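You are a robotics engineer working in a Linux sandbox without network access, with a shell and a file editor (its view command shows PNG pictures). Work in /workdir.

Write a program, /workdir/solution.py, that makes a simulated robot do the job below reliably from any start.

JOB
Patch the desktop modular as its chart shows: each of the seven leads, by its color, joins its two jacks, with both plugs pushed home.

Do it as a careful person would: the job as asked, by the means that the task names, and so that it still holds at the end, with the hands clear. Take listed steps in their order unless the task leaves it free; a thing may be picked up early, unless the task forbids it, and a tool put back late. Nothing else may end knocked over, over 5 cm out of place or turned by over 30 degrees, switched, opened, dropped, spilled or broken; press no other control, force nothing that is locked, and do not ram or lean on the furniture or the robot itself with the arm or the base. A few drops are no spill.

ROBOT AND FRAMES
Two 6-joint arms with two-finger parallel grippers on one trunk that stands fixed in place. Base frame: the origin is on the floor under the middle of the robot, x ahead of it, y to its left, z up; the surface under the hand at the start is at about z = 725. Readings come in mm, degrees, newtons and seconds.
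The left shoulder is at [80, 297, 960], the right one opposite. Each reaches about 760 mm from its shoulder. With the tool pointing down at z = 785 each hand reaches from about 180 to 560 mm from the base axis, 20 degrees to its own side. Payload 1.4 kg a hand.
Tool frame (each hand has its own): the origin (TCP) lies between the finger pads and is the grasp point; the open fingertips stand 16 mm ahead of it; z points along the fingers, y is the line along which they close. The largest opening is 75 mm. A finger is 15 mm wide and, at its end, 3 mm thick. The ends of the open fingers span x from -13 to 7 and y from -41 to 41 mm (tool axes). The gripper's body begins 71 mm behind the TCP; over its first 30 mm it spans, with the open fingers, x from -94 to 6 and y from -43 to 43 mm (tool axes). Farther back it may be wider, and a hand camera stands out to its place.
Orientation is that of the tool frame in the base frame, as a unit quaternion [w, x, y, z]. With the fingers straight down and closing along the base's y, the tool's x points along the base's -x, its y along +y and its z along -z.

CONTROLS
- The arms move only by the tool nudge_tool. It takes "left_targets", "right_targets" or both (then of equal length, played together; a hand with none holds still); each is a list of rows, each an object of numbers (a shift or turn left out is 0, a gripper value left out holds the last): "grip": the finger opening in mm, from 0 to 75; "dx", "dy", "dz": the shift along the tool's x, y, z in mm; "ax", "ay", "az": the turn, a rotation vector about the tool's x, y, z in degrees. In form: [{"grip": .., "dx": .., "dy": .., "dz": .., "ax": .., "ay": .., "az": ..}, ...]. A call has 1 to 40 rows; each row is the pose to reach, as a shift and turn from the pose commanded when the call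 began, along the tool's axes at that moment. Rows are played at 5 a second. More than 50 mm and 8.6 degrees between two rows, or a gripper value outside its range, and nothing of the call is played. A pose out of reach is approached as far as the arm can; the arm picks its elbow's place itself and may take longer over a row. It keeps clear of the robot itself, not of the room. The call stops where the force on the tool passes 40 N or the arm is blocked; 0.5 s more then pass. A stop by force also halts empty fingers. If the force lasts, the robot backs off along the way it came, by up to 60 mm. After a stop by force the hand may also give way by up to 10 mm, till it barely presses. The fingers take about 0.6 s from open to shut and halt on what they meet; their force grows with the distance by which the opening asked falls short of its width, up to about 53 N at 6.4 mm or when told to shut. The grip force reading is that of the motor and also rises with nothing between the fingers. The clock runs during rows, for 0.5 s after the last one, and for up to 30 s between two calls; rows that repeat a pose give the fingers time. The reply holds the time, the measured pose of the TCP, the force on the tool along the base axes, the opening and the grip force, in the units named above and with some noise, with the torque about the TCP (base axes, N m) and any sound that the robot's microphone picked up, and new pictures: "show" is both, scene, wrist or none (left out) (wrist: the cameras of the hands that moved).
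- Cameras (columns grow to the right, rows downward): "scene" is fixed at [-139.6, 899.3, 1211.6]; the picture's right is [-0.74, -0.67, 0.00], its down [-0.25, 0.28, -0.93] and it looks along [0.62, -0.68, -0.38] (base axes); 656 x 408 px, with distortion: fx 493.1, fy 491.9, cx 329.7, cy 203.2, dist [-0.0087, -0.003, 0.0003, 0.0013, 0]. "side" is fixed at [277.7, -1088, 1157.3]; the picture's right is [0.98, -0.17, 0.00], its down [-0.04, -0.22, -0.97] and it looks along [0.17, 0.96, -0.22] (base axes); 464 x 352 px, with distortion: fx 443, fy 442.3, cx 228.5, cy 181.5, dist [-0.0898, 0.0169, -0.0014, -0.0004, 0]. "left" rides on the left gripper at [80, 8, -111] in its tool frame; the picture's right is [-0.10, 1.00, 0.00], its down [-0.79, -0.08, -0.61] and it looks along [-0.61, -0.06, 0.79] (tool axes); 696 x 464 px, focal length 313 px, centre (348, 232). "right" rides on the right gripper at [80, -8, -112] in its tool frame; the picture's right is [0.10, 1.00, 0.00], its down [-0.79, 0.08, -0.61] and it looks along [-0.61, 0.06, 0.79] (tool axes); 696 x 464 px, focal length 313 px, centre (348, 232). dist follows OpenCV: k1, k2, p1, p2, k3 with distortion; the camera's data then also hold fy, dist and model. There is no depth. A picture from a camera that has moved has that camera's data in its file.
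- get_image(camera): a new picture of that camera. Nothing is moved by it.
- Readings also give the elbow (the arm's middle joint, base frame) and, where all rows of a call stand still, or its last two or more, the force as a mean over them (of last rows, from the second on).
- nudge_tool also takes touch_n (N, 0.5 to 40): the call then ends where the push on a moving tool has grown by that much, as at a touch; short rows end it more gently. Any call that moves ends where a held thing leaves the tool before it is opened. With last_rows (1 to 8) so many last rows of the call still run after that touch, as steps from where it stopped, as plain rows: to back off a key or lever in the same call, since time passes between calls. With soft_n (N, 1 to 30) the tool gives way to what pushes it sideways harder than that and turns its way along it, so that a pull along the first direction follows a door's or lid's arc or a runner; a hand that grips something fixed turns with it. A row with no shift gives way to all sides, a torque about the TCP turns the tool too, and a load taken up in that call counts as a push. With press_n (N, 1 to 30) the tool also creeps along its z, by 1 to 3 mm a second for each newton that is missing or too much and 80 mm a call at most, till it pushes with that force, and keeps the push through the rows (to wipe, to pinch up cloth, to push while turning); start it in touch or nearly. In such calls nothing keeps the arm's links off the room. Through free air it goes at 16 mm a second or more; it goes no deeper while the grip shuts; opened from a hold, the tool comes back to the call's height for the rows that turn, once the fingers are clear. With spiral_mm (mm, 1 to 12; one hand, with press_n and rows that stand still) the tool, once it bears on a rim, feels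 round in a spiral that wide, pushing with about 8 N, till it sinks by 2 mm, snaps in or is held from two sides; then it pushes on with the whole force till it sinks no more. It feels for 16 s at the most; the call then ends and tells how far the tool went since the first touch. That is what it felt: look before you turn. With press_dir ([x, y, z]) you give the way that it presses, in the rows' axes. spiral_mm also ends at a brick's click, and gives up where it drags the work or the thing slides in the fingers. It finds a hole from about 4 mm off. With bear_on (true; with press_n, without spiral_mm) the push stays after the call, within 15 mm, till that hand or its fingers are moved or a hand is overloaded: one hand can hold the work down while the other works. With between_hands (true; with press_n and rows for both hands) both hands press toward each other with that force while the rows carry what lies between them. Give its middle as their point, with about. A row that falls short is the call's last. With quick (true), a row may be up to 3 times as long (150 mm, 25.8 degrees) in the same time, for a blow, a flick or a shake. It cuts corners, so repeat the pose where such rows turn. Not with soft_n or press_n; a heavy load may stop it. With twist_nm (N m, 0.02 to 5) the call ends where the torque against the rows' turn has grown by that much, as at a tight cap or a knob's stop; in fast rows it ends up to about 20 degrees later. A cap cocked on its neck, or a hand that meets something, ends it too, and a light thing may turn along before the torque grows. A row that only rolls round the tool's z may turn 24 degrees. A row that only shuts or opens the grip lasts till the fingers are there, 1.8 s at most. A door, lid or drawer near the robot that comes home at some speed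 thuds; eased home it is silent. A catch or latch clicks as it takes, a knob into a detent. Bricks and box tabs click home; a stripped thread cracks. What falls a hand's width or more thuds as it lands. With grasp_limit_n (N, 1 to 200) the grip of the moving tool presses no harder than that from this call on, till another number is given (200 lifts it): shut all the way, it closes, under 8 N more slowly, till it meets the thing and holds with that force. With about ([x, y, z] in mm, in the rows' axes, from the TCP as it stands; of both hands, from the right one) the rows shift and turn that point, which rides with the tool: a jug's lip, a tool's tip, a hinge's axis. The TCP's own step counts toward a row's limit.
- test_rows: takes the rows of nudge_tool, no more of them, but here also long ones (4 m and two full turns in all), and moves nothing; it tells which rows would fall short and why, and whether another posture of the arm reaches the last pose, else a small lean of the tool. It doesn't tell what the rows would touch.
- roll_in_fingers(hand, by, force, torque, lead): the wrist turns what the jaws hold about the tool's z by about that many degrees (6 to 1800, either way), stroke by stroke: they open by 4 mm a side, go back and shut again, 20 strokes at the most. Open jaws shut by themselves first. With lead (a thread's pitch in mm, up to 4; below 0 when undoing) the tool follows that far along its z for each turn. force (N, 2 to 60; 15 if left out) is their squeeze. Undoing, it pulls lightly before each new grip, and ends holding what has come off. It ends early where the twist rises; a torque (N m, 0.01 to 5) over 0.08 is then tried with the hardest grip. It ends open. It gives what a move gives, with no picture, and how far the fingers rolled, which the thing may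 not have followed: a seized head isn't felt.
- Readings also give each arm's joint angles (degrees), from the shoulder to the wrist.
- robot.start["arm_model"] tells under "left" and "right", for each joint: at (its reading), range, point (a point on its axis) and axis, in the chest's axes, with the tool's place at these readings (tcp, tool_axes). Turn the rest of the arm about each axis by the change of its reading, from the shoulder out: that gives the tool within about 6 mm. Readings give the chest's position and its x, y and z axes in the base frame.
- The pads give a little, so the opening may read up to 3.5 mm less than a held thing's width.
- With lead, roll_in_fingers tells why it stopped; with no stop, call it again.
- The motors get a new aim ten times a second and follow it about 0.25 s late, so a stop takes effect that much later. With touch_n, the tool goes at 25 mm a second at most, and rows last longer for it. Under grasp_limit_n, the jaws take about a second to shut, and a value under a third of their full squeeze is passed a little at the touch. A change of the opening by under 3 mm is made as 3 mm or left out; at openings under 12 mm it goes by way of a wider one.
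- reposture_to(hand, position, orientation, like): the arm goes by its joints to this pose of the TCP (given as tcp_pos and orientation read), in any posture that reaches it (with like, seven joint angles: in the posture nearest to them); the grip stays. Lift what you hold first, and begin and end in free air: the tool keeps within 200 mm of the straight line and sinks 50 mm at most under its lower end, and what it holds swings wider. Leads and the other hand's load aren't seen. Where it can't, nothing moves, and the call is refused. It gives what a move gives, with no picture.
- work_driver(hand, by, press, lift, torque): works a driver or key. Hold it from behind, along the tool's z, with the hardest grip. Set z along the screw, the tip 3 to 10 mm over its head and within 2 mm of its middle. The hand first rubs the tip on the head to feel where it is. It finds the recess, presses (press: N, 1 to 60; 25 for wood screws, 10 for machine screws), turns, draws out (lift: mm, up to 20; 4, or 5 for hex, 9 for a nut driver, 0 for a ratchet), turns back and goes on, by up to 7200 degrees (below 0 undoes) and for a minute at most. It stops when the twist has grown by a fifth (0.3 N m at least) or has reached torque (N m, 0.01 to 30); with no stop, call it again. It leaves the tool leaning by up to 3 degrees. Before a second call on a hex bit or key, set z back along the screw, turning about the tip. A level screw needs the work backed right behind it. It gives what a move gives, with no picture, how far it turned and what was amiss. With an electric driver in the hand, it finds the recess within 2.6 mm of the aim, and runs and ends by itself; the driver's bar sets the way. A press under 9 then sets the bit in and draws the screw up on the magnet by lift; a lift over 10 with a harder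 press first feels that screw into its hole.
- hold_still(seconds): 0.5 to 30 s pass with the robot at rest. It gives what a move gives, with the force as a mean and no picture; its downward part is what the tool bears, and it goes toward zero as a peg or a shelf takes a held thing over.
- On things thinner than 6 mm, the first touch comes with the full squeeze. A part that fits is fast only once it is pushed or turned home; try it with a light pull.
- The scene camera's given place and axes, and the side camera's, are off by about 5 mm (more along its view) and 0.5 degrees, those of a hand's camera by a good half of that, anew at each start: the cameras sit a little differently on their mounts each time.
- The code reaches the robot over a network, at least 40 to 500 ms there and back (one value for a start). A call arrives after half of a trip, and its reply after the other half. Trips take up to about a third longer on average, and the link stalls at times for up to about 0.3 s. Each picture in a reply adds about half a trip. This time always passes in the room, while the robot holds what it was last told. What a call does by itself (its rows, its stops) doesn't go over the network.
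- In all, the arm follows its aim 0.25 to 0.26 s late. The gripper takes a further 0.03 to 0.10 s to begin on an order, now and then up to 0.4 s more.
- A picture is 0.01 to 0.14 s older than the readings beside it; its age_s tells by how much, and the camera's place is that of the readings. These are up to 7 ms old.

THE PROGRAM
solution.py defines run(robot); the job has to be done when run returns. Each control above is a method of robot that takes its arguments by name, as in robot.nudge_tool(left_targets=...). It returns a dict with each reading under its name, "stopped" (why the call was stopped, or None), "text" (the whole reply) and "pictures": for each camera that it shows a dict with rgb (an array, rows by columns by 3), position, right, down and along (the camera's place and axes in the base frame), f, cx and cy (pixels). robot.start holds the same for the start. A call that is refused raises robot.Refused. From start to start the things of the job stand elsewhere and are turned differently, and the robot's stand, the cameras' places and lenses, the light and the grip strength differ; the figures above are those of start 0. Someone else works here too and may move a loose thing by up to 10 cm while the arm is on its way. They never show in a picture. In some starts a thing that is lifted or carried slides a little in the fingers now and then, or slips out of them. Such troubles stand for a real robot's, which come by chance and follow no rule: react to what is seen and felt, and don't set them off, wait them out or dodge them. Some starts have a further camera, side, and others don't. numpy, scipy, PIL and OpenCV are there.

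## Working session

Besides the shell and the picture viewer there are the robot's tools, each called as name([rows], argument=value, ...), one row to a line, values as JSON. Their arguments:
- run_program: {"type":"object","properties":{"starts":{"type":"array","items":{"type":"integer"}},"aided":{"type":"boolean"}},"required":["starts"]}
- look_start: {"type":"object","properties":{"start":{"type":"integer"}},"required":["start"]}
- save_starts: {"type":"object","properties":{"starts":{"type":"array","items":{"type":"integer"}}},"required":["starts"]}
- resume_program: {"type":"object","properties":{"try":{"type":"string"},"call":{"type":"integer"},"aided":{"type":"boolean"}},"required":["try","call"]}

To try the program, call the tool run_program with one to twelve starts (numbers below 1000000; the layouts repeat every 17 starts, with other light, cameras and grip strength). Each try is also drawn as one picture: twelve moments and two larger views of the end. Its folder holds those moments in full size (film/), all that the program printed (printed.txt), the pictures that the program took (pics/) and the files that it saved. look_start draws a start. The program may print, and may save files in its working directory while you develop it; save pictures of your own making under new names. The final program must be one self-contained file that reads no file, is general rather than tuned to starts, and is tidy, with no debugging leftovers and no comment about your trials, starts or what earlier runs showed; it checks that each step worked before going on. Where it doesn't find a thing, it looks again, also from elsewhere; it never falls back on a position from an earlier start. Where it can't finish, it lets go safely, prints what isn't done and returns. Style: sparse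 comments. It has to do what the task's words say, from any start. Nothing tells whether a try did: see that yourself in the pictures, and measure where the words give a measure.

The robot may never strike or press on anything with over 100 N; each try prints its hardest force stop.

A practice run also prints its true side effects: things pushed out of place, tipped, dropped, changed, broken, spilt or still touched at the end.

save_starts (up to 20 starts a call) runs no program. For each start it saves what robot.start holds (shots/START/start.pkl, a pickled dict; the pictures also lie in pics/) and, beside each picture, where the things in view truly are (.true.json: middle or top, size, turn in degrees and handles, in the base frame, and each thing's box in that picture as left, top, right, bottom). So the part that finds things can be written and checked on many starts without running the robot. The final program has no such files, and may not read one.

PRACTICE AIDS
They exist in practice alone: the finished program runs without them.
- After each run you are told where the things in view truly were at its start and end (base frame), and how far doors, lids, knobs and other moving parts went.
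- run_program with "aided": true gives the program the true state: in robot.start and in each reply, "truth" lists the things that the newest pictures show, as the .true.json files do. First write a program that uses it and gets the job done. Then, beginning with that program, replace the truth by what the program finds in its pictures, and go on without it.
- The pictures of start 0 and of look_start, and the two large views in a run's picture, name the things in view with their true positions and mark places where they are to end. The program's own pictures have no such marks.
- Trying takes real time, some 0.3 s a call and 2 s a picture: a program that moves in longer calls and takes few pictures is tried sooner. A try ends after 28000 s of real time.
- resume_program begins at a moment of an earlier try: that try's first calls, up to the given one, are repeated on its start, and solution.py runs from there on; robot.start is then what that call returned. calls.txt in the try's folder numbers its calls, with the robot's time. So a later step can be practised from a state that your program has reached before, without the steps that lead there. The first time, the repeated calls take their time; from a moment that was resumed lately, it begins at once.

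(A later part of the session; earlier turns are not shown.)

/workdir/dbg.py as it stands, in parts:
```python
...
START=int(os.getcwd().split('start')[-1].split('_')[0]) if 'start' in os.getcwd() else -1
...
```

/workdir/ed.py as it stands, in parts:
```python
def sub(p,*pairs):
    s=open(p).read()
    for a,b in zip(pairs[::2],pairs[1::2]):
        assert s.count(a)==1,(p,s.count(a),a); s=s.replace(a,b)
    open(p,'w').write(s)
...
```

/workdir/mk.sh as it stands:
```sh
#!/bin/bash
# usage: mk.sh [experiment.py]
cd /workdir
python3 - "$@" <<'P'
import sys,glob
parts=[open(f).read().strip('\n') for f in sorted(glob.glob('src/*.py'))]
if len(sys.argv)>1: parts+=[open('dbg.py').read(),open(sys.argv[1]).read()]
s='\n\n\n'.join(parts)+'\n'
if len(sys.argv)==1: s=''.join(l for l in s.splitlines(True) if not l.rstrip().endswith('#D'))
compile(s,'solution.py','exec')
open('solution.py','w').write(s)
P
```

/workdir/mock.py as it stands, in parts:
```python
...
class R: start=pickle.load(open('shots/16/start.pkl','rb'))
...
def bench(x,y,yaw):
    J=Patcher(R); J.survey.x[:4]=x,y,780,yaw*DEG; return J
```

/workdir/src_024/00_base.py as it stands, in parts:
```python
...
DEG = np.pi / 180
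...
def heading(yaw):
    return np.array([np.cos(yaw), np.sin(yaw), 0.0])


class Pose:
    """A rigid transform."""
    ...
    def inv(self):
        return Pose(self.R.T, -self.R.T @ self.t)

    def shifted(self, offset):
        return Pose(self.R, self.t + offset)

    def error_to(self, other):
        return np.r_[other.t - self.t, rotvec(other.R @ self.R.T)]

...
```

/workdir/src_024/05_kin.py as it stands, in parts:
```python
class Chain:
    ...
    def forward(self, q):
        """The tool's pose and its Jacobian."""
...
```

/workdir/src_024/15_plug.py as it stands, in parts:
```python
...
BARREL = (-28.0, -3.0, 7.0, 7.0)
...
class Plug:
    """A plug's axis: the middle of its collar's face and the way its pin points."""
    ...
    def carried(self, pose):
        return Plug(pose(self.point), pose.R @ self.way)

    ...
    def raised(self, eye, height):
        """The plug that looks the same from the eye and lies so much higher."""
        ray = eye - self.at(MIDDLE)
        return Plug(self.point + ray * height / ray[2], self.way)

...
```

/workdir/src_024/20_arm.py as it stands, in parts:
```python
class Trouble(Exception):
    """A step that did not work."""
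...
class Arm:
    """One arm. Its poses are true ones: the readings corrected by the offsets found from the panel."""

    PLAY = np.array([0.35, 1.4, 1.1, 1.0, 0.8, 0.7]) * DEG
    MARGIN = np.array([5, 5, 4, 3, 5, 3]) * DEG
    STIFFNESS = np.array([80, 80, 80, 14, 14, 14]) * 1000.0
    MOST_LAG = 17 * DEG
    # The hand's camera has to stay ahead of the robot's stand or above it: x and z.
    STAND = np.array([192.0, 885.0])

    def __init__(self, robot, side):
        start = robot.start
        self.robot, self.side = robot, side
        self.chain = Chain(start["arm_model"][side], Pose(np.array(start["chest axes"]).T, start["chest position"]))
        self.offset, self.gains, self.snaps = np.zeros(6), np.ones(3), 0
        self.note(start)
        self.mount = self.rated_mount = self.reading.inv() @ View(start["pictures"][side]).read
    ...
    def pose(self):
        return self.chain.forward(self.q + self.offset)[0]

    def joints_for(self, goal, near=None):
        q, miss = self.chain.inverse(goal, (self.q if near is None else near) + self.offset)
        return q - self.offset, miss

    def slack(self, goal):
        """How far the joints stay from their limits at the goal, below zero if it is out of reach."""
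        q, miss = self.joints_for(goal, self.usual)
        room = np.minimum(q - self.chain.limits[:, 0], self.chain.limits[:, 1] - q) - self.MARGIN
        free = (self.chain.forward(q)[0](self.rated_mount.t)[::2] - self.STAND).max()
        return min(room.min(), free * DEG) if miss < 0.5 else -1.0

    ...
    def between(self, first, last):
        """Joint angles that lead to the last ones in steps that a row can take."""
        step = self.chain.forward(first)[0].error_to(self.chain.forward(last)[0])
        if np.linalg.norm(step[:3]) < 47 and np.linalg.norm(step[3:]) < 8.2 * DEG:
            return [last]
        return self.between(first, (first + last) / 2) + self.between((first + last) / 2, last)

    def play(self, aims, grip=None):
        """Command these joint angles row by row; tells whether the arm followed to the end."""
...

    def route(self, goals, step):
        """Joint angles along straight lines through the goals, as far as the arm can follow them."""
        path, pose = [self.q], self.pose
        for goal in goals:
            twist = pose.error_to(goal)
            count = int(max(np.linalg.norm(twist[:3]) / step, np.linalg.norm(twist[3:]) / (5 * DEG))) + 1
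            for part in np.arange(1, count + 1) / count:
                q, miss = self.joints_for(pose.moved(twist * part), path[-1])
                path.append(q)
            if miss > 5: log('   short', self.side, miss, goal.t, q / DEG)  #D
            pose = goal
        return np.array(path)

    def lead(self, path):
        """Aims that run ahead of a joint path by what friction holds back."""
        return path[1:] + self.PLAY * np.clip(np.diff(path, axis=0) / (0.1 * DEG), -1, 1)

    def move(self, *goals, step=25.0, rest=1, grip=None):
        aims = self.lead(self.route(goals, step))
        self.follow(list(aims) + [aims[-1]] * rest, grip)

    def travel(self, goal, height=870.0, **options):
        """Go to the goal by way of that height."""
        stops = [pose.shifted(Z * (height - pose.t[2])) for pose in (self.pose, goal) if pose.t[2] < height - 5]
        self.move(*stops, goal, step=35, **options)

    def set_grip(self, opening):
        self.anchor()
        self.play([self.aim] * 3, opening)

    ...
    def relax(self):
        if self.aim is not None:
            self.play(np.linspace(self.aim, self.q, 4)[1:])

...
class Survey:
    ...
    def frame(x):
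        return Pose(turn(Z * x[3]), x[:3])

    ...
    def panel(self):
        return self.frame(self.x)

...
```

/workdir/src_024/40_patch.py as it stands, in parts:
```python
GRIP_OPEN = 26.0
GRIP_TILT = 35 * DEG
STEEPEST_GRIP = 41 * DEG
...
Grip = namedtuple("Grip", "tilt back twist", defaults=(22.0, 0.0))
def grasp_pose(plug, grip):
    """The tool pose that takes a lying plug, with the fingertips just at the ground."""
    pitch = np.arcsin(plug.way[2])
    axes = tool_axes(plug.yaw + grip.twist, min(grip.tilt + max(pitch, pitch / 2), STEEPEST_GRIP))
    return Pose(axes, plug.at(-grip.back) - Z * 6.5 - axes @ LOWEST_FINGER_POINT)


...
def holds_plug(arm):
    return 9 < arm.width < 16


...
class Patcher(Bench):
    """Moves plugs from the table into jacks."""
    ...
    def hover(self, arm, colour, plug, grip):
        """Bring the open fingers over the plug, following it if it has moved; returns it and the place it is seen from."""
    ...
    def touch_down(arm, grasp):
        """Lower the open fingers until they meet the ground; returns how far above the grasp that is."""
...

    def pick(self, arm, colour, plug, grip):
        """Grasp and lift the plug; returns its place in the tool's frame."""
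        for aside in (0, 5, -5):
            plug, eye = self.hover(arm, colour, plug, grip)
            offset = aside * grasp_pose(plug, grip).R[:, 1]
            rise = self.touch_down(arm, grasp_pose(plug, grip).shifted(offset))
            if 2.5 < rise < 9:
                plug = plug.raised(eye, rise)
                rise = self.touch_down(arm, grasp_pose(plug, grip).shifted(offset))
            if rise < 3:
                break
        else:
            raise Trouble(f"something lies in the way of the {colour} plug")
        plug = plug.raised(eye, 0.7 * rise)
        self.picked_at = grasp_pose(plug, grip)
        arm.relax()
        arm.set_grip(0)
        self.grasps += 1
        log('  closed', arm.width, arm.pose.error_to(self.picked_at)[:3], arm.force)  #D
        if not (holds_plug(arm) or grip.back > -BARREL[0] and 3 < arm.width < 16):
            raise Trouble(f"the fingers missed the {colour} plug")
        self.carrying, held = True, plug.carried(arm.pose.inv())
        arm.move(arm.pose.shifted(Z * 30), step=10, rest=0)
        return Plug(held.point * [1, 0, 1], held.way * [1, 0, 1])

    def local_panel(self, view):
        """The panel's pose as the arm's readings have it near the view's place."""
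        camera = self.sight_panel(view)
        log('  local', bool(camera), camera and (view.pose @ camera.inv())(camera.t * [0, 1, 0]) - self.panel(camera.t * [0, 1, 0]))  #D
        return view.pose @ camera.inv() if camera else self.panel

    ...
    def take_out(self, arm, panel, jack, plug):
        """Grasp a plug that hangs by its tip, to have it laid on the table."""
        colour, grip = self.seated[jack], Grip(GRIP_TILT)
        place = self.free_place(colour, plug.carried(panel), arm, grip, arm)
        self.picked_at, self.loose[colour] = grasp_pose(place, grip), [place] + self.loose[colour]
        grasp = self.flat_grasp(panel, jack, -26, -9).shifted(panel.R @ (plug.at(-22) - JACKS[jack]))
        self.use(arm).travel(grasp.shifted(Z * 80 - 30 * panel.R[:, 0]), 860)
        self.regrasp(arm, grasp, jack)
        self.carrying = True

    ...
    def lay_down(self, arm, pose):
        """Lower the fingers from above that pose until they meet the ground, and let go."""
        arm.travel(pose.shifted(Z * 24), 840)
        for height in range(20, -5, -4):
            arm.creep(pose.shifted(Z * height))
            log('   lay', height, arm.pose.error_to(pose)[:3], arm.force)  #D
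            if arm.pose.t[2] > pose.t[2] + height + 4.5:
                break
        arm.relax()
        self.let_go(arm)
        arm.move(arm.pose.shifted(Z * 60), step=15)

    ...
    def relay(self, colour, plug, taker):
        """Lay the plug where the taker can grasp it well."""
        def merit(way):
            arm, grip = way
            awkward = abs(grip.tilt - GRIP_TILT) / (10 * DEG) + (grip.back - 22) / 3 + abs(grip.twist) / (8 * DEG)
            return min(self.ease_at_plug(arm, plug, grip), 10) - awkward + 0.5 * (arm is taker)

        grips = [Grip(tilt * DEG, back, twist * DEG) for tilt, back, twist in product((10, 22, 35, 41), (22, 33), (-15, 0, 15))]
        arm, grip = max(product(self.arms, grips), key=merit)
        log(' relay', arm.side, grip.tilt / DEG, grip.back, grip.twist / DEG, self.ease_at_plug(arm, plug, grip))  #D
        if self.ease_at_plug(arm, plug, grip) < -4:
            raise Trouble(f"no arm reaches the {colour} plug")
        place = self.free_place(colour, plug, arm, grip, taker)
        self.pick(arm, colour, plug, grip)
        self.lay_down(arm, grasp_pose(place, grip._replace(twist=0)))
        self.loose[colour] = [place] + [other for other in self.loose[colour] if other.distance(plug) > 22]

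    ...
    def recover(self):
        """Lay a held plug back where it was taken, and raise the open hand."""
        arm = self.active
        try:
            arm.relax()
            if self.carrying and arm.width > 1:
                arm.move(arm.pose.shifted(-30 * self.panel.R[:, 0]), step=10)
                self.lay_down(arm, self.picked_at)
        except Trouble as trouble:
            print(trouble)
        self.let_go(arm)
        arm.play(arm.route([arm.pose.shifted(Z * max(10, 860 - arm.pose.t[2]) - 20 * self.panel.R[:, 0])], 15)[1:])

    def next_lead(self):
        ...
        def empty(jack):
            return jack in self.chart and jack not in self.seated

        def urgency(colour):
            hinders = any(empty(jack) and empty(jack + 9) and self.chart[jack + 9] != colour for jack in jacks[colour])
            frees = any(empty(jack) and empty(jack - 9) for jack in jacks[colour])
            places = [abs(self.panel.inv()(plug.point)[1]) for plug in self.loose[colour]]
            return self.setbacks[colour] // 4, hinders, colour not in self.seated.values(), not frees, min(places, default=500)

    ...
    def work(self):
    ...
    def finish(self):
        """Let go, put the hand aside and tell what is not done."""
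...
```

View /workdir/v/a.png

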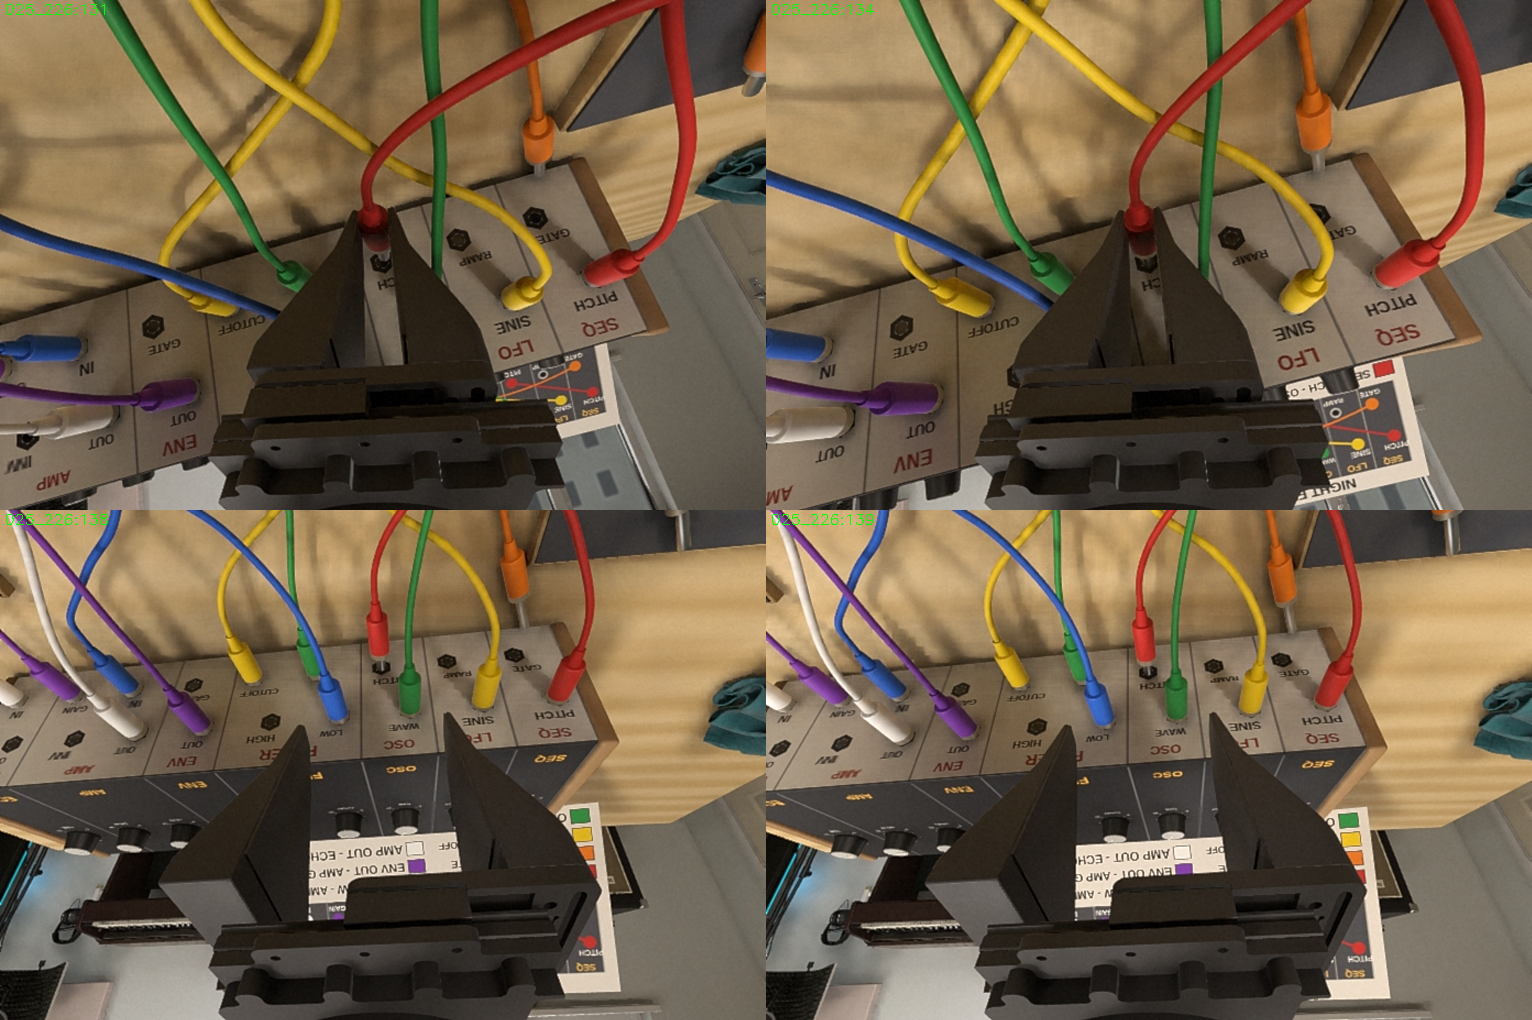

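```bash
cd /workdir && grep -h -B1 -A3 "^ HANG" runs/025_start22[578]/log.txt runs/025_start226/log.txt | grep "HANG\|regrasp" | cut -c1-120 | head -40; grep -h "would meet the robot" runs/02[1-5]*/log.txt | grep -v "right \[3[56]" | cut -c1-190 | head -20; cat ed.py
```

```text
 HANG 22 orange 14 [-20.47   0.42  -1.36] [ 1.   -0.01  0.08] b1.0 c1.0 p0.5 f1.0 r0.9 t0.7
  regrasp 12.3 [-1.24 -0.22 -0.42] [-5.4  1.6  3.3]
 HANG 45 red 0 [-21.96  -0.3    0.1 ] [ 1.   -0.01 -0.02] b1.0 c1.0 p0.3 f1.0 r1.0 t0.6
  regrasp 12.3 [0.21 0.52 0.43] [-0.9  0.2  0.6]
 HANG 74 green 12 [-22.97   0.54  -1.58] [ 1.   -0.04  0.04] b1.0 c1.0 p0.4 f1.0 r1.0 t0.8
  regrasp 12.5 [-1.86  0.63 -0.76] [-5.5  0.6  2.6]
 HANG 22 orange 14 [-20.77   0.46  -0.76] [ 1.   -0.03  0.03] b1.0 c1.0 p0.9 f1.0 r0.9 t0.4
  regrasp 12.5 [-0.19 -0.11  0.55] [ 1.  -1.6  1.9]
 HANG 44 red 0 [-19.15   0.09  -2.15] [ 0.99 -0.02  0.11] b1.0 c1.0 p0.5 f0.9 r0.9 t0.3
  regrasp 12.2 [-0.47  0.11 -0.06] [-1.3  0.5  3.7]
 HANG 23 orange 14 [-22.72   1.66  -1.11] [ 1.   -0.06  0.02] b1.0 c1.0 p0.4 f1.0 r1.0 t0.7
  regrasp 12.6 [-0.57  1.93  0.04] [-2.3  1.8  2. ]
 HANG 46 red 0 [-22.34   0.64  -2.68] [ 1.   -0.05  0.09] b1.0 c0.9 p0.4 f1.0 r0.9 t0.7
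  regrasp 12.8 [-0.18 -1.17  0.23] [0.4 0.3 0. ]
 HANG 68 green 12 [-20.84   0.89  -3.28] [ 0.99 -0.06  0.14] b1.0 c1.0 p0.6 f1.0 r1.0 t0.2
  regrasp 12.5 [-1.28  0.09  0.12] [-4.7  1.1  4. ]
 HANG 23 orange 9 [-23.19  -1.4   -9.67] [0.93 0.05 0.38] b0.3 c0.0 p0.4 f0.0 r0.6 t0.9
 HANG 24 orange 9 [-24.58   1.12  -8.18] [ 0.95 -0.02  0.31] b0.2 c0.3 p0.4 f0.0 r0.7 t0.9
 HANG 25 orange 9 [-23.78  -4.99  -1.98] [0.97 0.22 0.09] b0.0 c0.5 p0.1 f0.0 r0.3 t0.6
 HANG 26 orange 9 [-23.14  -1.05  -7.72] [0.95 0.04 0.31] b0.2 c0.0 p0.1 f0.0 r0.6 t0.7
 HANG 54 green 2 [-22.57   1.86  -6.94] [ 0.96 -0.08  0.27] b1.0 c1.0 p0.6 f1.0 r1.0 t0.8
  regrasp 12.9 [0.65 2.12 0.49] [-1.3  0.3 -0.3]
 HANG 76 blue 15 [-22.62   2.37  -1.08] [ 1.   -0.09  0.02] b1.0 c1.0 p0.3 f1.0 r1.0 t0.9
  regrasp 12.9 [-0.62  2.7  -0.64] [ 0.7 -1.6  0.2]
 HANG 164 orange 9 [-24.07  -0.39  -0.84] [ 1.   -0.01  0.03] b0.8 c0.1 p0.5 f0.2 r0.6 t0.7
 HANG 169 orange 9 [-24.08  -0.47  -1.31] [ 1.   -0.01  0.05] b0.8 c0.1 p0.5 f0.2 r0.5 t0.6
   !! 2217.8 right [ 225.7 -330.3  889.7] [1.6 0.6 0.6] ["right hand out of reach, approached as far as the arm can: row 4 (row 4: the arm would meet the robot's body; short by 11.0 mm and 0
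   !! 2222.1 right [ 225.8 -330.4  891.3] [ 3.1 -0.7  0.2] ["right hand out of reach, approached as far as the arm can: row 1 (row 1: the arm would meet the robot's body; short by 6.0 mm and
   !! 2276.3 right [ 222.4 -331.4  888.4] [2.5 0.2 1.9] ["right hand out of reach, approached as far as the arm can: row 4 (row 4: the arm would meet the robot's body; short by 11.0 mm and 0
   !! 2280.9 right [ 222.4 -331.6  889.9] [ 2.5  0.3 -0.5] ["right hand out of reach, approached as far as the arm can: row 1 (row 1: the arm would meet the robot's body; short by 6.0 mm and
   !! 2334.5 right [ 222.6 -333.6  888.8] [2.3 0.7 1.4] ["right hand out of reach, approached as far as the arm can: row 4 (row 4: the arm would meet the robot's body; short by 11.0 mm and 0
   !! 2338.8 right [ 222.  -333.8  890. ] [2.1 1.1 0.8] ["right hand out of reach, approached as far as the arm can: row 1 (row 1: the arm would meet the robot's body; short by 6.0 mm and 0.
   !! 2392.9 right [ 223.5 -332.3  890.6] [1.9 0.5 0.7] ["right hand out of reach, approached as far as the arm can: row 4 (row 4: the arm would meet the robot's body; short by 12.0 mm and 0
   !! 2397.4 right [ 222.8 -332.7  893. ] [ 2.6  0.4 -0.4] ["right hand out of reach, approached as far as the arm can: row 1 (row 1: the arm would meet the robot's body; short by 4.0 mm and
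   !! 3611.4 right [ 221.9 -333.   887.5] [2.  1.1 0.1] ["right hand out of reach, approached as far as the arm can: row 4 (row 4: the arm would meet the robot's body; short by 10.0 mm and 0
   !! 3615.7 right [ 221.5 -333.4  889.1] [ 2.6  0.3 -0.2] ["right hand out of reach, approached as far as the arm can: row 1 (row 1: the arm would meet the robot's body; short by 6.0 mm and
   !! 3674.4 right [ 223.7 -331.   888.9] [2.6 1.3 0.8] ["right hand out of reach, approached as far as the arm can: row 4 (row 4: the arm would meet the robot's body; short by 12.0 mm and 0
   !! 3678.7 right [ 222.9 -331.2  891.7] [1.5 0.7 0.2] ["right hand out of reach, approached as far as the arm can: row 1 (row 1: the arm would meet the robot's body; short by 4.0 mm and 0.
   !! 3738.1 right [ 222.5 -333.4  889.8] [1.9 0.6 1.8] ["right hand out of reach, approached as far as the arm can: row 4 (row 4: the arm would meet the robot's body; short by 10.0 mm and 0
   !! 3742.6 right [ 220.8 -333.2  890.7] [ 1.9 -0.2  0. ] ["right hand out of reach, approached as far as the arm can: row 1 (row 1: the arm would meet the robot's body; short by 6.0 mm and
   !! 3801.5 right [ 222.1 -333.4  889.4] [2.5 0.2 0.5] ["right hand out of reach, approached as far as the arm can: row 4 (row 4: the arm would meet the robot's body; short by 11.0 mm and 0
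   !! 3805.8 right [ 222.3 -333.1  891.3] [2.3 0.6 0.8] ["right hand out of reach, approached as far as the arm can: row 1 (row 1: the arm would meet the robot's body; short by 6.0 mm and 0.
   !! 1372.2 right [316.2 -61.1 763.4] [-0.3  1.1  0.6] ["right hand out of reach, approached as far as the arm can: row 11 (row 11: the arm would meet the robot's body; short by 5.0 mm and 
   !! 497.7 left [318.2 337.6 784. ] [-0.3 -0.9  2.1] ["left hand out of reach, approached as far as the arm can: row 1 (row 1: the arm would meet the robot's body; short by 5.0 mm and 0.0 d
   !! 501.8 left [320.5 337.7 792.5] [ 1.6  0.2 -1.6] ["left hand out of reach, approached as far as the arm can: row 1 (row 1: the arm would meet the robot's body; short by 4.0 mm and 0.0 d
   !! 1329.6 right [ 375.5 -157.   825.1] [ 0.  -5.9  2.5] ["right hand out of reach, approached as far as the arm can: row 3 (row 3: the arm would meet the robot's body; short by 13.0 mm an
def sub(p,*pairs):
    s=open(p).read()
    for a,b in zip(pairs[::2],pairs[1::2]):
        assert s.count(a)==1,(p,s.count(a),a); s=s.replace(a,b)
    open(p,'w').write(s)
def between(p,a,b,new):
    s=open(p).read(); i=s.index(a); j=s.index(b,i); open(p,'w').write(s[:i]+new+s[j:])
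```

```bash
cd /workdir && python3 - <<'E'
from ed import *
between('src/20_arm.py','    def route(self','    def lead(self','''    def route(self, goals, step):
        """Joint angles along straight lines through the goals. The tool turns the way round that the joints allow."""
        path, place = [self.q], self.pose.t
        for goal in goals:
            first = path[-1]
            last, miss = min((self.joints_for(goal, near) for near in (first, self.usual)), key=lambda found: found[1])
            if miss > 5: log('   short', self.side, miss, goal.t, last / DEG)  #D
            if miss > 40:
                raise Trouble(f"the {self.side} arm cannot reach its goal")
            count = int(max(np.linalg.norm(goal.t - place) / step, np.abs(last - first).max() / (7 * DEG))) + 1
            for part in np.arange(1, count + 1) / count:
                q = first + part * (last - first)
                path.append(self.joints_for(Pose(self.chain.forward(q + self.offset)[0].R, place + part * (goal.t - place)), q)[0])
            place = goal.t
        return np.array(path)

''')
sub('src/20_arm.py','[192.0, 885.0]','[199.0, 892.0]')
between('src/40_patch.py','    def pick(self','    def local_panel','''    def pick(self, arm, colour, plug, grip):
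        """Grasp and lift the plug; returns its place in the tool's frame.

        Where the fingers stop high, the plug lies higher than it seemed or they stand on something beside it."""
        for aside in (0, 5, -5):
            plug, eye = self.hover(arm, colour, plug, grip)
            grasp = grasp_pose(plug, grip)
            rise = self.touch_down(arm, grasp.shifted(aside * grasp.R[:, 1]))
            if not aside and 2.5 < rise < 9:
                plug = plug.raised(eye, rise)
                rise = self.touch_down(arm, grasp_pose(plug, grip))
            arm.relax()
            if rise < 3:
                arm.set_grip(0)
                self.grasps += 1
                log('  closed', arm.width, arm.pose.error_to(grasp_pose(plug, grip))[:3], arm.force)  #D
                if holds_plug(arm) or grip.back > -BARREL[0] and 3 < arm.width < 16:
                    break
                arm.set_grip(GRIP_OPEN)
        else:
            raise Trouble(f"the fingers did not get hold of the {colour} plug")
        plug = plug.raised(eye, 0.7 * rise)
        self.picked_at = grasp_pose(plug, grip)
        self.carrying, held = True, plug.carried(arm.pose.inv())
        arm.move(arm.pose.shifted(Z * 30), step=10, rest=0)
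        return Plug(held.point * [1, 0, 1], held.way * [1, 0, 1])

''')
sub('src/40_patch.py',
'colour, grip = self.seated[jack], Grip(GRIP_TILT)','colour, grip = self.seated[jack], Grip(STEEPEST_GRIP)',
'''        arm.travel(pose.shifted(Z * 24), 840)
        for height in range(20, -5, -4):''','''        arm.travel(pose.shifted(Z * 40), 840)
        for height in range(36, -5, -4):''',
'''            awkward = abs(grip.tilt - GRIP_TILT) / (10 * DEG) + (grip.back - 22) / 3 + abs(grip.twist) / (8 * DEG)
''','''            awkward = abs(grip.tilt - GRIP_TILT) / (10 * DEG) + abs(grip.back - back) / 3 + abs(grip.twist) / (8 * DEG)
''',
'''        """Lay the plug where the taker can grasp it well."""
''','''        """Lay the plug where the taker can grasp it well. After setbacks it is rather taken by its rear."""
        back = 33 if self.setbacks[colour] > 4 else 22

''',
'''grips = [Grip(tilt * DEG, back, twist * DEG) for tilt, back, twist in product((10, 22, 35, 41), (22, 33), (-15, 0, 15))]''',
'''grips = [Grip(*values) for values in product(np.array([10, 22, 35, 41]) * DEG, (22, 33), np.array([-15, 0, 15]) * DEG)]''',
'''            hinders = any(empty(jack) and empty(jack + 9) and self.chart[jack + 9] != colour for jack in jacks[colour])
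            frees = any(empty(jack) and empty(jack - 9) for jack in jacks[colour])
''','''            hinders = any(empty(jack) and jack + 9 in others for jack in jacks[colour] for other, others in jacks.items() if other != colour)
            frees = any(empty(jack - 9) for jack in jacks[colour])
''',
'return self.setbacks[colour] // 4, hinders, colour not in','return hinders, self.setbacks[colour] // 4, colour not in',
'''        arm.play(arm.route([arm.pose.shifted(Z * max(10, 860 - arm.pose.t[2]) - 20 * self.panel.R[:, 0])], 15)[1:])
''','''        with suppress(Trouble):
            arm.move(arm.pose.shifted(Z * max(10, 860 - arm.pose.t[2]) - 20 * self.panel.R[:, 0]), step=15, rest=0)
''')
E
cat > t50.py <<'E'
from mock import *
def log(*a): print(*a)
J=bench(540,250,4); a=J.right
rng=np.random.default_rng(0)
g=Grip(GRIP_TILT)
def pl(yaw,x=410,y=-50): return grasp_pose(Plug([x,y,744],heading(yaw*DEG)),g).shifted(Z*50)
a.q=a.joints_for(pl(122),a.usual)[0]; print(a.q/DEG)
p=a.route([pl(122).shifted(Z*50),pl(-58.6).shifted(Z*50),pl(-58.6)],35)
for q in p[::2]:
    T=a.chain.forward(q)[0]; print(q/DEG,T.t,T(a.mount.t))
# random pairs: lowest camera / tcp deviations
worst=[]
for k in range(300):
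    a=J.arms[k%2]
    P=[]
    while len(P)<2:
        G=pl(rng.uniform(-180,180),rng.uniform(280,480),rng.uniform(-400,600))
        if a.slack(G)>-4*DEG: P.append(G)
    a.q=a.joints_for(P[0],a.usual)[0]
    p=a.route([P[0].shifted(Z*60),P[1].shifted(Z*60),P[1]],35)
    T=[a.chain.forward(q)[0] for q in p]
    worst.append((min(t.t[2] for t in T[3:-3] or T)-P[0].t[2],min(t(a.mount.t)[2] for t in T),np.abs(np.diff(p,axis=0)).max()/DEG,np.linalg.norm(T[-1].error_to(P[1])[:3]),len(p)))
print(np.min(worst,0),np.max(worst,0),np.mean(worst,0))
E
python3 t50.py
```

```text
[ 24.08  46.29  81.77  57.46  55.38 -99.67]
[ 24.08  46.29  81.77  57.46  55.38 -99.67] [424.35 -72.97 803.47] [ 499.45 -178.62  850.08]
[ 24.08  42.24  76.88  66.4   55.38 -99.67] [424.35 -72.97 853.47] [ 499.45 -178.62  900.08]
[ 26.33  45.17  71.01  69.25  59.85 -84.94] [422.45 -69.9  853.47] [ 483.44 -179.52  910.36]
[ 28.29  48.48  64.92  72.22  64.35 -70.6 ] [420.56 -66.82 853.47] [ 465.75 -176.89  922.87]
[ 29.97  51.94  58.83  75.23  68.87 -56.6 ] [418.66 -63.75 853.47] [ 446.79 -170.09  936.39]
[ 31.37  55.34  52.95  78.19  73.42 -42.87] [416.76 -60.68 853.47] [ 427.03 -158.81  949.59]
[ 32.56  58.43  47.6   80.95  78.   -29.35] [414.86 -57.61 853.47] [ 407.04 -143.17  961.14]
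[ 33.58  60.93  43.23  83.28  82.6  -15.97] [412.97 -54.53 853.47] [ 387.4  -123.61  969.87]
[34.52 62.52 40.41 84.91 87.23 -2.67] [411.07 -51.46 853.47] [ 368.8  -100.89  974.9 ]
[35.44 62.92 39.64 85.58 91.86 10.62] [409.17 -48.39 853.47] [351.92 -75.97 975.69]
[36.42 62.07 41.07 85.22 96.49 23.97] [407.27 -45.32 853.47] [337.47 -49.93 972.13]
[ 37.53  60.2   44.28  84.02 101.1   37.43] [405.38 -42.25 853.47] [326.02 -23.84 964.55]
[ 38.84  57.65  48.68  82.32 105.68  51.07] [403.48 -39.17 853.47] [318.04   1.31 953.65]
[ 40.39  54.76  53.72  80.35 110.23  64.94] [401.58 -36.1  853.47] [313.79  24.7  940.48]
[ 42.23  51.8   59.03  78.31 114.74  79.11] [399.68 -33.03 853.47] [313.26  45.74 926.28]
[ 44.35  49.01  64.35  76.31 119.19  93.61] [397.79 -29.96 853.47] [316.16  64.07 912.38]
[ 46.75  46.59  69.46  74.42 123.58 108.49] [395.89 -26.89 853.47] [321.9   79.55 900.08]
[ 46.75  50.27  74.65  65.56 123.58 108.49] [395.89 -26.88 803.47] [321.9   79.55 850.08]
   short right 7.541299147600863 [445.71 109.81 863.47] [ 52.54  71.74  20.    75.31 123.38  69.84]
   short left 6.708198605605857 [ 346.16 -181.9   863.47] [ 65.11  71.7   20.    75.95 123.51  70.62]
   short right 5.2226121315056035 [387.29 237.32 863.47] [57.88 73.15 20.   50.99 85.14 -6.94]
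   short left 5.983586134109743 [ 453.95 -185.73  863.47] [ 48.95  73.06  20.    52.54  77.84 -17.83]
   short left 6.912651229458555 [391.72 -75.49 863.47] [  41.97   64.67   33.55   88.     55.86 -103.53]
   short right 5.431549483958308 [308.6  278.28 863.47] [65.95 73.17 20.   50.94 85.05 -7.06]
   short right 8.369606132343346 [387.51  36.3  863.47] [  39.24   58.01   46.67   88.     58.03 -115.95]
   short right 5.006581093793022 [367.5  105.91 863.47] [ 46.31  66.99  28.87  88.    55.35 -98.61]
   short left 6.66117037229389 [ 395.64 -176.27  863.47] [ 59.93  72.05  20.    67.84 120.23  55.98]
   short left 9.579644964073546 [433.57 -63.77 863.47] [ 50.42  71.65  20.    88.   124.69  92.64]
   short right 10.153508189351184 [399.67  51.39 863.47] [ 52.47  61.6   39.73  88.   123.05 110.42]
   short right 5.317455754675341 [493.06 -33.86 863.47] [ 25.03  66.71  29.44  88.    55.4  -99.25]
[ 45.   848.76   5.66   0.     7.  ] [ 60.   850.08  35.32   0.01  37.  ] [ 59.76 849.42   8.77   0.    19.13]
```

```bash
cd /workdir && grep -c "^PATCH" runs/02[1-4]*/log.txt | awk -F: '{s+=$2} END{print s" patches"}'; grep -h "^TROUBLE\|^LOST" runs/02[0-4]*/log.txt | sed 's/red\|orange\|yellow\|green\|blue\|purple\|white/C/' | cut -c1-70 | sort | uniq -c | sort -rn; grep -l "slipped\|^LOST" runs/0*/log.txt; grep -h "heard" runs/02[0-4]*/log.txt | grep -o "heard[^']*" | sed 's/[0-9.]* s//' | sort | uniq -c | sort -rn | head
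```

```text
438 patches
      8 TROUBLE the C plug did not go into its jack
      8 TROUBLE no loose C plug was found
      6 TROUBLE the C plug is not where it was seen
      5 TROUBLE the C plug has come out of its jack
      3 TROUBLE the plug has slipped in the fingers
      3 TROUBLE the fingers missed the C plug
      2 TROUBLE the C plug has slipped in the fingers
      2 TROUBLE no arm reaches the C plug
      1 TROUBLE the left arm was stopped: stopped in row 2 (left hand): the fo
runs/022_start213/log.txt
runs/023_start213/log.txt
runs/025_start226/log.txt
    403 heard:nap
```

```bash
cd /workdir && cat > e14.py <<'E'
import sys
_RNG=np.random.default_rng(START)
_WHEN=set(_RNG.choice(np.arange(1,16),3,replace=False).tolist())
COUNT=[0]; ARMED=[False]
_ins=Patcher.insert
def insert(self,arm,colour,grasped,jack):
    COUNT[0]+=1
    ARMED[0]=COUNT[0] in _WHEN
    return _ins(self,arm,colour,grasped,jack)
Patcher.insert=insert
_follow=Arm.follow
def follow(self,aims,grip=None):
    if ARMED[0] and len(aims)>4:
        ARMED[0]=False
        k=int(_RNG.integers(1,len(aims)))
        _follow(self,aims[:k],grip)
        log('FORCED DROP',k,len(aims),self.pose.t)
        self.set_grip(24); self.set_grip(0)
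        return _follow(self,aims[k:],grip)
    return _follow(self,aims,grip)
Arm.follow=follow
def run(robot):
    J=Patcher(robot)
    try:
        try: J.work()
        except Trouble as t: log('GAVE UP',t)
        J.finish()
        print(len(J.seated),len(J.home),dict(J.setbacks))
    except Exception: log(traceback.format_exc()); print('crash')
E
./mk.sh e14.py
```

```text
(no output)
```

run_program(starts=[227,229,230,231,232,233])

```text
start 227: the program ran to its end; ended at 1769 s after 1001 calls; force stops 0; side effects: none; picture: runs/026_start227/film.png
truly, at the start (base frame, mm): red synth lead middle [329.0, 609.0, 740.0]; red synth plug middle [454.0, 622.0, 744.0], turned -92.0 degrees; red synth plug middle [452.0, 585.0, 744.0], turned -93.0 degrees; orange synth lead middle [319.0, 387.0, 740.0]; orange synth plug middle [444.0, 400.0, 744.0], turned -92.0 degrees; orange synth plug middle [442.0, 363.0, 744.0], turned -93.0 degrees; yellow synth lead middle [322.0, -142.0, 740.0]; yellow synth plug middle [447.0, -128.0, 744.0], turned -92.0 degrees; yellow synth plug middle [445.0, -165.0, 744.0], turned -92.0 degrees; green synth lead middle [322.0, 461.0, 740.0]; green synth plug middle [447.0, 474.0, 744.0], turned -92.0 degrees; green synth plug middle [446.0, 437.0, 744.0], turned -93.0 degrees; blue synth lead middle [326.0, 535.0, 740.0]; blue synth plug middle [450.0, 548.0, 744.0], turned -92.0 degrees; blue synth plug middle [449.0, 511.0, 744.0], turned -93.0 degrees; purple synth lead middle [328.0, 6.0, 740.0]
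truly, at the end (base frame, mm): red synth lead middle [427.0, 364.0, 760.0]; red synth plug middle [538.0, 313.0, 759.0], turned -86.0 degrees; red synth plug middle [529.0, 427.0, 801.0], turned -85.0 degrees; orange synth lead middle [435.0, 281.0, 741.0]; orange synth plug middle [530.0, 409.0, 759.0], turned -85.0 degrees; orange synth plug middle [549.0, 170.0, 759.0], turned -86.0 degrees; yellow synth lead middle [433.0, 287.0, 772.0]; yellow synth plug middle [546.0, 218.0, 759.0], turned -85.0 degrees; yellow synth plug middle [533.0, 379.0, 801.0], turned -85.0 degrees; green synth lead middle [419.0, 303.0, 756.0]; green synth plug middle [537.0, 331.0, 801.0], turned -85.0 degrees; green synth plug middle [541.0, 265.0, 759.0], turned -85.0 degrees; blue synth lead middle [451.0, 203.0, 753.0]; blue synth plug middle [553.0, 122.0, 759.0], turned -86.0 degrees; blue synth plug middle [540.0, 283.0, 801.0], turned -85.0 degrees; purple synth lead middle [434.0, 127.0, 755.0]
14 14 {'red': 1, 'green': 3}

start 229: the program ran to its end; ended at 1489 s after 952 calls; force stops 0; side effects: none; picture: runs/026_start229/film.png
truly, at the start (base frame, mm): red synth lead middle [337.0, 668.0, 740.0]; red synth plug middle [461.0, 680.0, 744.0], turned -93.0 degrees; red synth plug middle [459.0, 643.0, 744.0], turned -93.0 degrees; orange synth lead middle [325.0, 446.0, 740.0]; orange synth plug middle [450.0, 458.0, 744.0], turned -93.0 degrees; orange synth plug middle [448.0, 421.0, 744.0], turned -93.0 degrees; yellow synth lead middle [336.0, -81.0, 740.0]; yellow synth plug middle [459.0, -60.0, 744.0], turned -89.0 degrees; yellow synth plug middle [460.0, -97.0, 744.0], turned -89.0 degrees; green synth lead middle [329.0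, 520.0, 740.0]; green synth plug middle [454.0, 532.0, 744.0], turned -93.0 degrees; green synth plug middle [452.0, 495.0, 744.0], turned -93.0 degrees; blue synth lead middle [333.0, 593.0, 740.0]; blue synth plug middle [457.0, 606.0, 744.0], turned -93.0 degrees; blue synth plug middle [455.0, 569.0, 744.0], turned -93.0 degrees; purple synth lead middle [333.0, 67.0, 740.0]
truly, at the end (base frame, mm): red synth lead middle [431.0, 384.0, 756.0]; red synth plug middle [535.0, 320.0, 759.0], turned -91.0 degrees; red synth plug middle [537.0, 434.0, 801.0], turned -91.0 degrees; orange synth lead middle [449.0, 299.0, 746.0]; orange synth plug middle [530.0, 176.0, 759.0], turned -92.0 degrees; orange synth plug middle [536.0, 416.0, 759.0], turned -91.0 degrees; yellow synth lead middle [429.0, 305.0, 767.0]; yellow synth plug middle [533.0, 224.0, 759.0], turned -91.0 degrees; yellow synth plug middle [536.0, 386.0, 801.0], turned -91.0 degrees; green synth lead middle [415.0, 305.0, 754.0]; green synth plug middle [535.0, 338.0, 801.0], turned -91.0 degrees; green synth plug middle [533.0, 272.0, 759.0], turned -91.0 degrees; blue synth lead middle [438.0, 219.0, 752.0]; blue synth plug middle [531.0, 128.0, 759.0], turned -92.0 degrees; blue synth plug middle [534.0, 290.0, 801.0], turned -91.0 degrees; purple synth lead middle [413.0, 147.0, 756.0]
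14 14 {'green': 3, 'white': 1}

start 230: the program ran to its end; ended at 1576 s after 973 calls; force stops 0; side effects: none; picture: runs/026_start230/film.png
truly, at the start (base frame, mm): red synth lead middle [284.0, 530.0, 740.0]; red synth plug middle [408.0, 550.0, 744.0], turned -89.0 degrees; red synth plug middle [408.0, 513.0, 744.0], turned -89.0 degrees; orange synth lead middle [288.0, 308.0, 740.0]; orange synth plug middle [412.0, 328.0, 744.0], turned -89.0 degrees; orange synth plug middle [413.0, 291.0, 744.0], turned -89.0 degrees; yellow synth lead middle [279.0, -253.0, 740.0]; yellow synth plug middle [403.0, -232.0, 744.0], turned -89.0 degrees; yellow synth plug middle [404.0, -269.0, 744.0], turned -89.0 degrees; green synth lead middle [287.0, 382.0, 740.0]; green synth plug middle [411.0, 402.0, 744.0], turned -89.0 degrees; green synth plug middle [411.0, 365.0, 744.0], turned -89.0 degrees; blue synth lead middle [286.0, 455.0, 740.0]; blue synth plug middle [409.0, 476.0, 744.0], turned -89.0 degrees; blue synth plug middle [410.0, 439.0, 744.0], turned -89.0 degrees; purple synth lead middle [276.0, -105.0, 740.0]
truly, at the end (base frame, mm): red synth lead middle [392.0, 260.0, 759.0]; red synth plug middle [496.0, 193.0, 759.0], turned -93.0 degrees; red synth plug middle [501.0, 306.0, 801.0], turned -92.0 degrees; orange synth lead middle [409.0, 173.0, 745.0]; orange synth plug middle [489.0, 49.0, 759.0], turned -93.0 degrees; orange synth plug middle [500.0, 288.0, 759.0], turned -92.0 degrees; yellow synth lead middle [386.0, 162.0, 781.0]; yellow synth plug middle [491.0, 97.0, 759.0], turned -93.0 degrees; yellow synth plug middle [499.0, 259.0, 801.0], turned -93.0 degrees; green synth lead middle [376.0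, 189.0, 755.0]; green synth plug middle [496.0, 211.0, 801.0], turned -93.0 degrees; green synth plug middle [493.0, 145.0, 759.0], turned -93.0 degrees; blue synth lead middle [395.0, 93.0, 754.0]; blue synth plug middle [487.0, 1.0, 759.0], turned -93.0 degrees; blue synth plug middle [494.0, 163.0, 801.0], turned -92.0 degrees; purple synth lead middle [401.0, 44.0, 769.0]
14 14 {'orange': 1, 'blue': 1, 'white': 1, 'yellow': 0}

start 231: the program ran to its end; ended at 2105 s after 1064 calls; force stops 0; side effects: none; picture: runs/026_start231/film.png
truly, at the start (base frame, mm): red synth lead middle [270.0, 611.0, 740.0]; red synth plug middle [393.0, 634.0, 744.0], turned -88.0 degrees; red synth plug middle [394.0, 597.0, 744.0], turned -88.0 degrees; orange synth lead middle [277.0, 389.0, 740.0]; orange synth plug middle [400.0, 412.0, 744.0], turned -88.0 degrees; orange synth plug middle [401.0, 375.0, 744.0], turned -88.0 degrees; yellow synth lead middle [280.0, -133.0, 740.0]; yellow synth plug middle [404.0, -115.0, 744.0], turned -90.0 degrees; yellow synth plug middle [403.0, -152.0, 744.0], turned -90.0 degrees; green synth lead middle [274.0, 463.0, 740.0]; green synth plug middle [398.0, 486.0, 744.0], turned -88.0 degrees; green synth plug middle [399.0, 449.0, 744.0], turned -88.0 degrees; blue synth lead middle [272.0, 537.0, 740.0]; blue synth plug middle [395.0, 560.0, 744.0], turned -88.0 degrees; blue synth plug middle [396.0, 523.0, 744.0], turned -88.0 degrees; purple synth lead middle [281.0, 15.0, 740.0]
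truly, at the end (base frame, mm): red synth lead middle [382.0, 331.0, 755.0]; red synth plug middle [483.0, 265.0, 759.0], turned -92.0 degrees; red synth plug middle [486.0, 379.0, 801.0], turned -91.0 degrees; orange synth lead middle [401.0, 244.0, 747.0]; orange synth plug middle [479.0, 122.0, 759.0], turned -92.0 degrees; orange synth plug middle [486.0, 361.0, 759.0], turned -91.0 degrees; yellow synth lead middle [377.0, 250.0, 770.0]; yellow synth plug middle [481.0, 170.0, 759.0], turned -92.0 degrees; yellow synth plug middle [485.0, 331.0, 801.0], turned -91.0 degrees; green synth lead middle [364.0, 260.0, 756.0]; green synth plug middle [484.0, 283.0, 801.0], turned -92.0 degrees; green synth plug middle [482.0, 217.0, 759.0], turned -92.0 degrees; blue synth lead middle [386.0, 166.0, 752.0]; blue synth plug middle [477.0, 74.0, 759.0], turned -92.0 degrees; blue synth plug middle [483.0, 235.0, 801.0], turned -91.0 degrees; purple synth lead middle [360.0, 93.0, 756.0]
14 14 {'orange': 3, 'green': 1, 'white': 5}

start 232: the program ran to its end; ended at 1861 s after 1318 calls; force stops 0; side effects: none; picture: runs/026_start232/film.png
truly, at the start (base frame, mm): red synth lead middle [282.0, 520.0, 740.0]; red synth plug middle [406.0, 538.0, 744.0], turned -90.0 degrees; red synth plug middle [406.0, 501.0, 744.0], turned -90.0 degrees; orange synth lead middle [281.0, 298.0, 740.0]; orange synth plug middle [405.0, 315.0, 744.0], turned -90.0 degrees; orange synth plug middle [405.0, 279.0, 744.0], turned -90.0 degrees; yellow synth lead middle [274.0, -243.0, 740.0]; yellow synth plug middle [398.0, -226.0, 744.0], turned -91.0 degrees; yellow synth plug middle [398.0, -263.0, 744.0], turned -91.0 degrees; green synth lead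 middle [281.0, 372.0, 740.0]; green synth plug middle [405.0, 389.0, 744.0], turned -90.0 degrees; green synth plug middle [405.0, 353.0, 744.0], turned -90.0 degrees; blue synth lead middle [282.0, 446.0, 740.0]; blue synth plug middle [406.0, 464.0, 744.0], turned -90.0 degrees; blue synth plug middle [406.0, 427.0, 744.0], turned -90.0 degrees; purple synth lead middle [276.0, -95.0, 740.0]
truly, at the end (base frame, mm): red synth lead middle [394.0, 275.0, 761.0]; red synth plug middle [504.0, 223.0, 759.0], turned -86.0 degrees; red synth plug middle [496.0, 336.0, 801.0], turned -86.0 degrees; orange synth lead middle [402.0, 191.0, 740.0]; orange synth plug middle [498.0, 318.0, 759.0], turned -86.0 degrees; orange synth plug middle [515.0, 79.0, 759.0], turned -86.0 degrees; yellow synth lead middle [402.0, 200.0, 771.0]; yellow synth plug middle [511.0, 127.0, 759.0], turned -86.0 degrees; yellow synth plug middle [500.0, 288.0, 801.0], turned -85.0 degrees; green synth lead middle [386.0, 206.0, 754.0]; green synth plug middle [503.0, 241.0, 801.0], turned -86.0 degrees; green synth plug middle [508.0, 175.0, 759.0], turned -86.0 degrees; blue synth lead middle [418.0, 113.0, 750.0]; blue synth plug middle [518.0, 31.0, 759.0], turned -86.0 degrees; blue synth plug middle [507.0, 193.0, 801.0], turned -86.0 degrees; purple synth lead middle [405.0, 42.0, 748.0]
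not done: no white plug is home in jack 9 of the lower row
13 13 {'purple': 3, 'white': 12, 'yellow': 1}

start 233: the program ran to its end; ended at 1427 s after 990 calls; force stops 1, the hardest at 40 N; side effects: none; picture: runs/026_start233/film.png
truly, at the start (base frame, mm): red synth lead middle [285.0, 570.0, 740.0]; red synth plug middle [409.0, 589.0, 744.0], turned -90.0 degrees; red synth plug middle [409.0, 551.0, 744.0], turned -90.0 degrees; orange synth lead middle [284.0, 348.0, 740.0]; orange synth plug middle [408.0, 366.0, 744.0], turned -90.0 degrees; orange synth plug middle [408.0, 330.0, 744.0], turned -90.0 degrees; yellow synth lead middle [276.0, -204.0, 740.0]; yellow synth plug middle [399.0, -182.0, 744.0], turned -88.0 degrees; yellow synth plug middle [400.0, -219.0, 744.0], turned -88.0 degrees; green synth lead middle [284.0, 422.0, 740.0]; green synth plug middle [408.0, 440.0, 744.0], turned -90.0 degrees; green synth plug middle [408.0, 404.0, 744.0], turned -90.0 degrees; blue synth lead middle [285.0, 496.0, 740.0]; blue synth plug middle [409.0, 515.0, 744.0], turned -90.0 degrees; blue synth plug middle [409.0, 477.0, 744.0], turned -90.0 degrees; purple synth lead middle [271.0, -57.0, 740.0]
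truly, at the end (base frame, mm): red synth lead middle [369.0, 312.0, 759.0]; red synth plug middle [477.0, 257.0, 759.0], turned -89.0 degrees; red synth plug middle [474.0, 371.0, 801.0], turned -88.0 degrees; orange synth lead middle [373.0, 230.0, 741.0]; orange synth plug middle [475.0, 353.0, 759.0], turned -88.0 degrees; orange synth plug middle [482.0, 114.0, 759.0], turned -89.0 degrees; yellow synth lead middle [371.0, 235.0, 771.0]; yellow synth plug middle [480.0, 161.0, 759.0], turned -88.0 degrees; yellow synth plug middle [476.0, 323.0, 801.0], turned -88.0 degrees; green synth lead middle [358.0, 245.0, 755.0]; green synth plug middle [477.0, 275.0, 801.0], turned -88.0 degrees; green synth plug middle [478.0, 209.0, 759.0], turned -88.0 degrees; blue synth lead middle [384.0, 152.0, 753.0]; blue synth plug middle [482.0, 66.0, 759.0], turned -89.0 degrees; blue synth plug middle [478.0, 227.0, 801.0], turned -88.0 degrees; purple synth lead middle [368.0, 70.0, 750.0]
14 14 {'orange': 1, 'yellow': 3}
```

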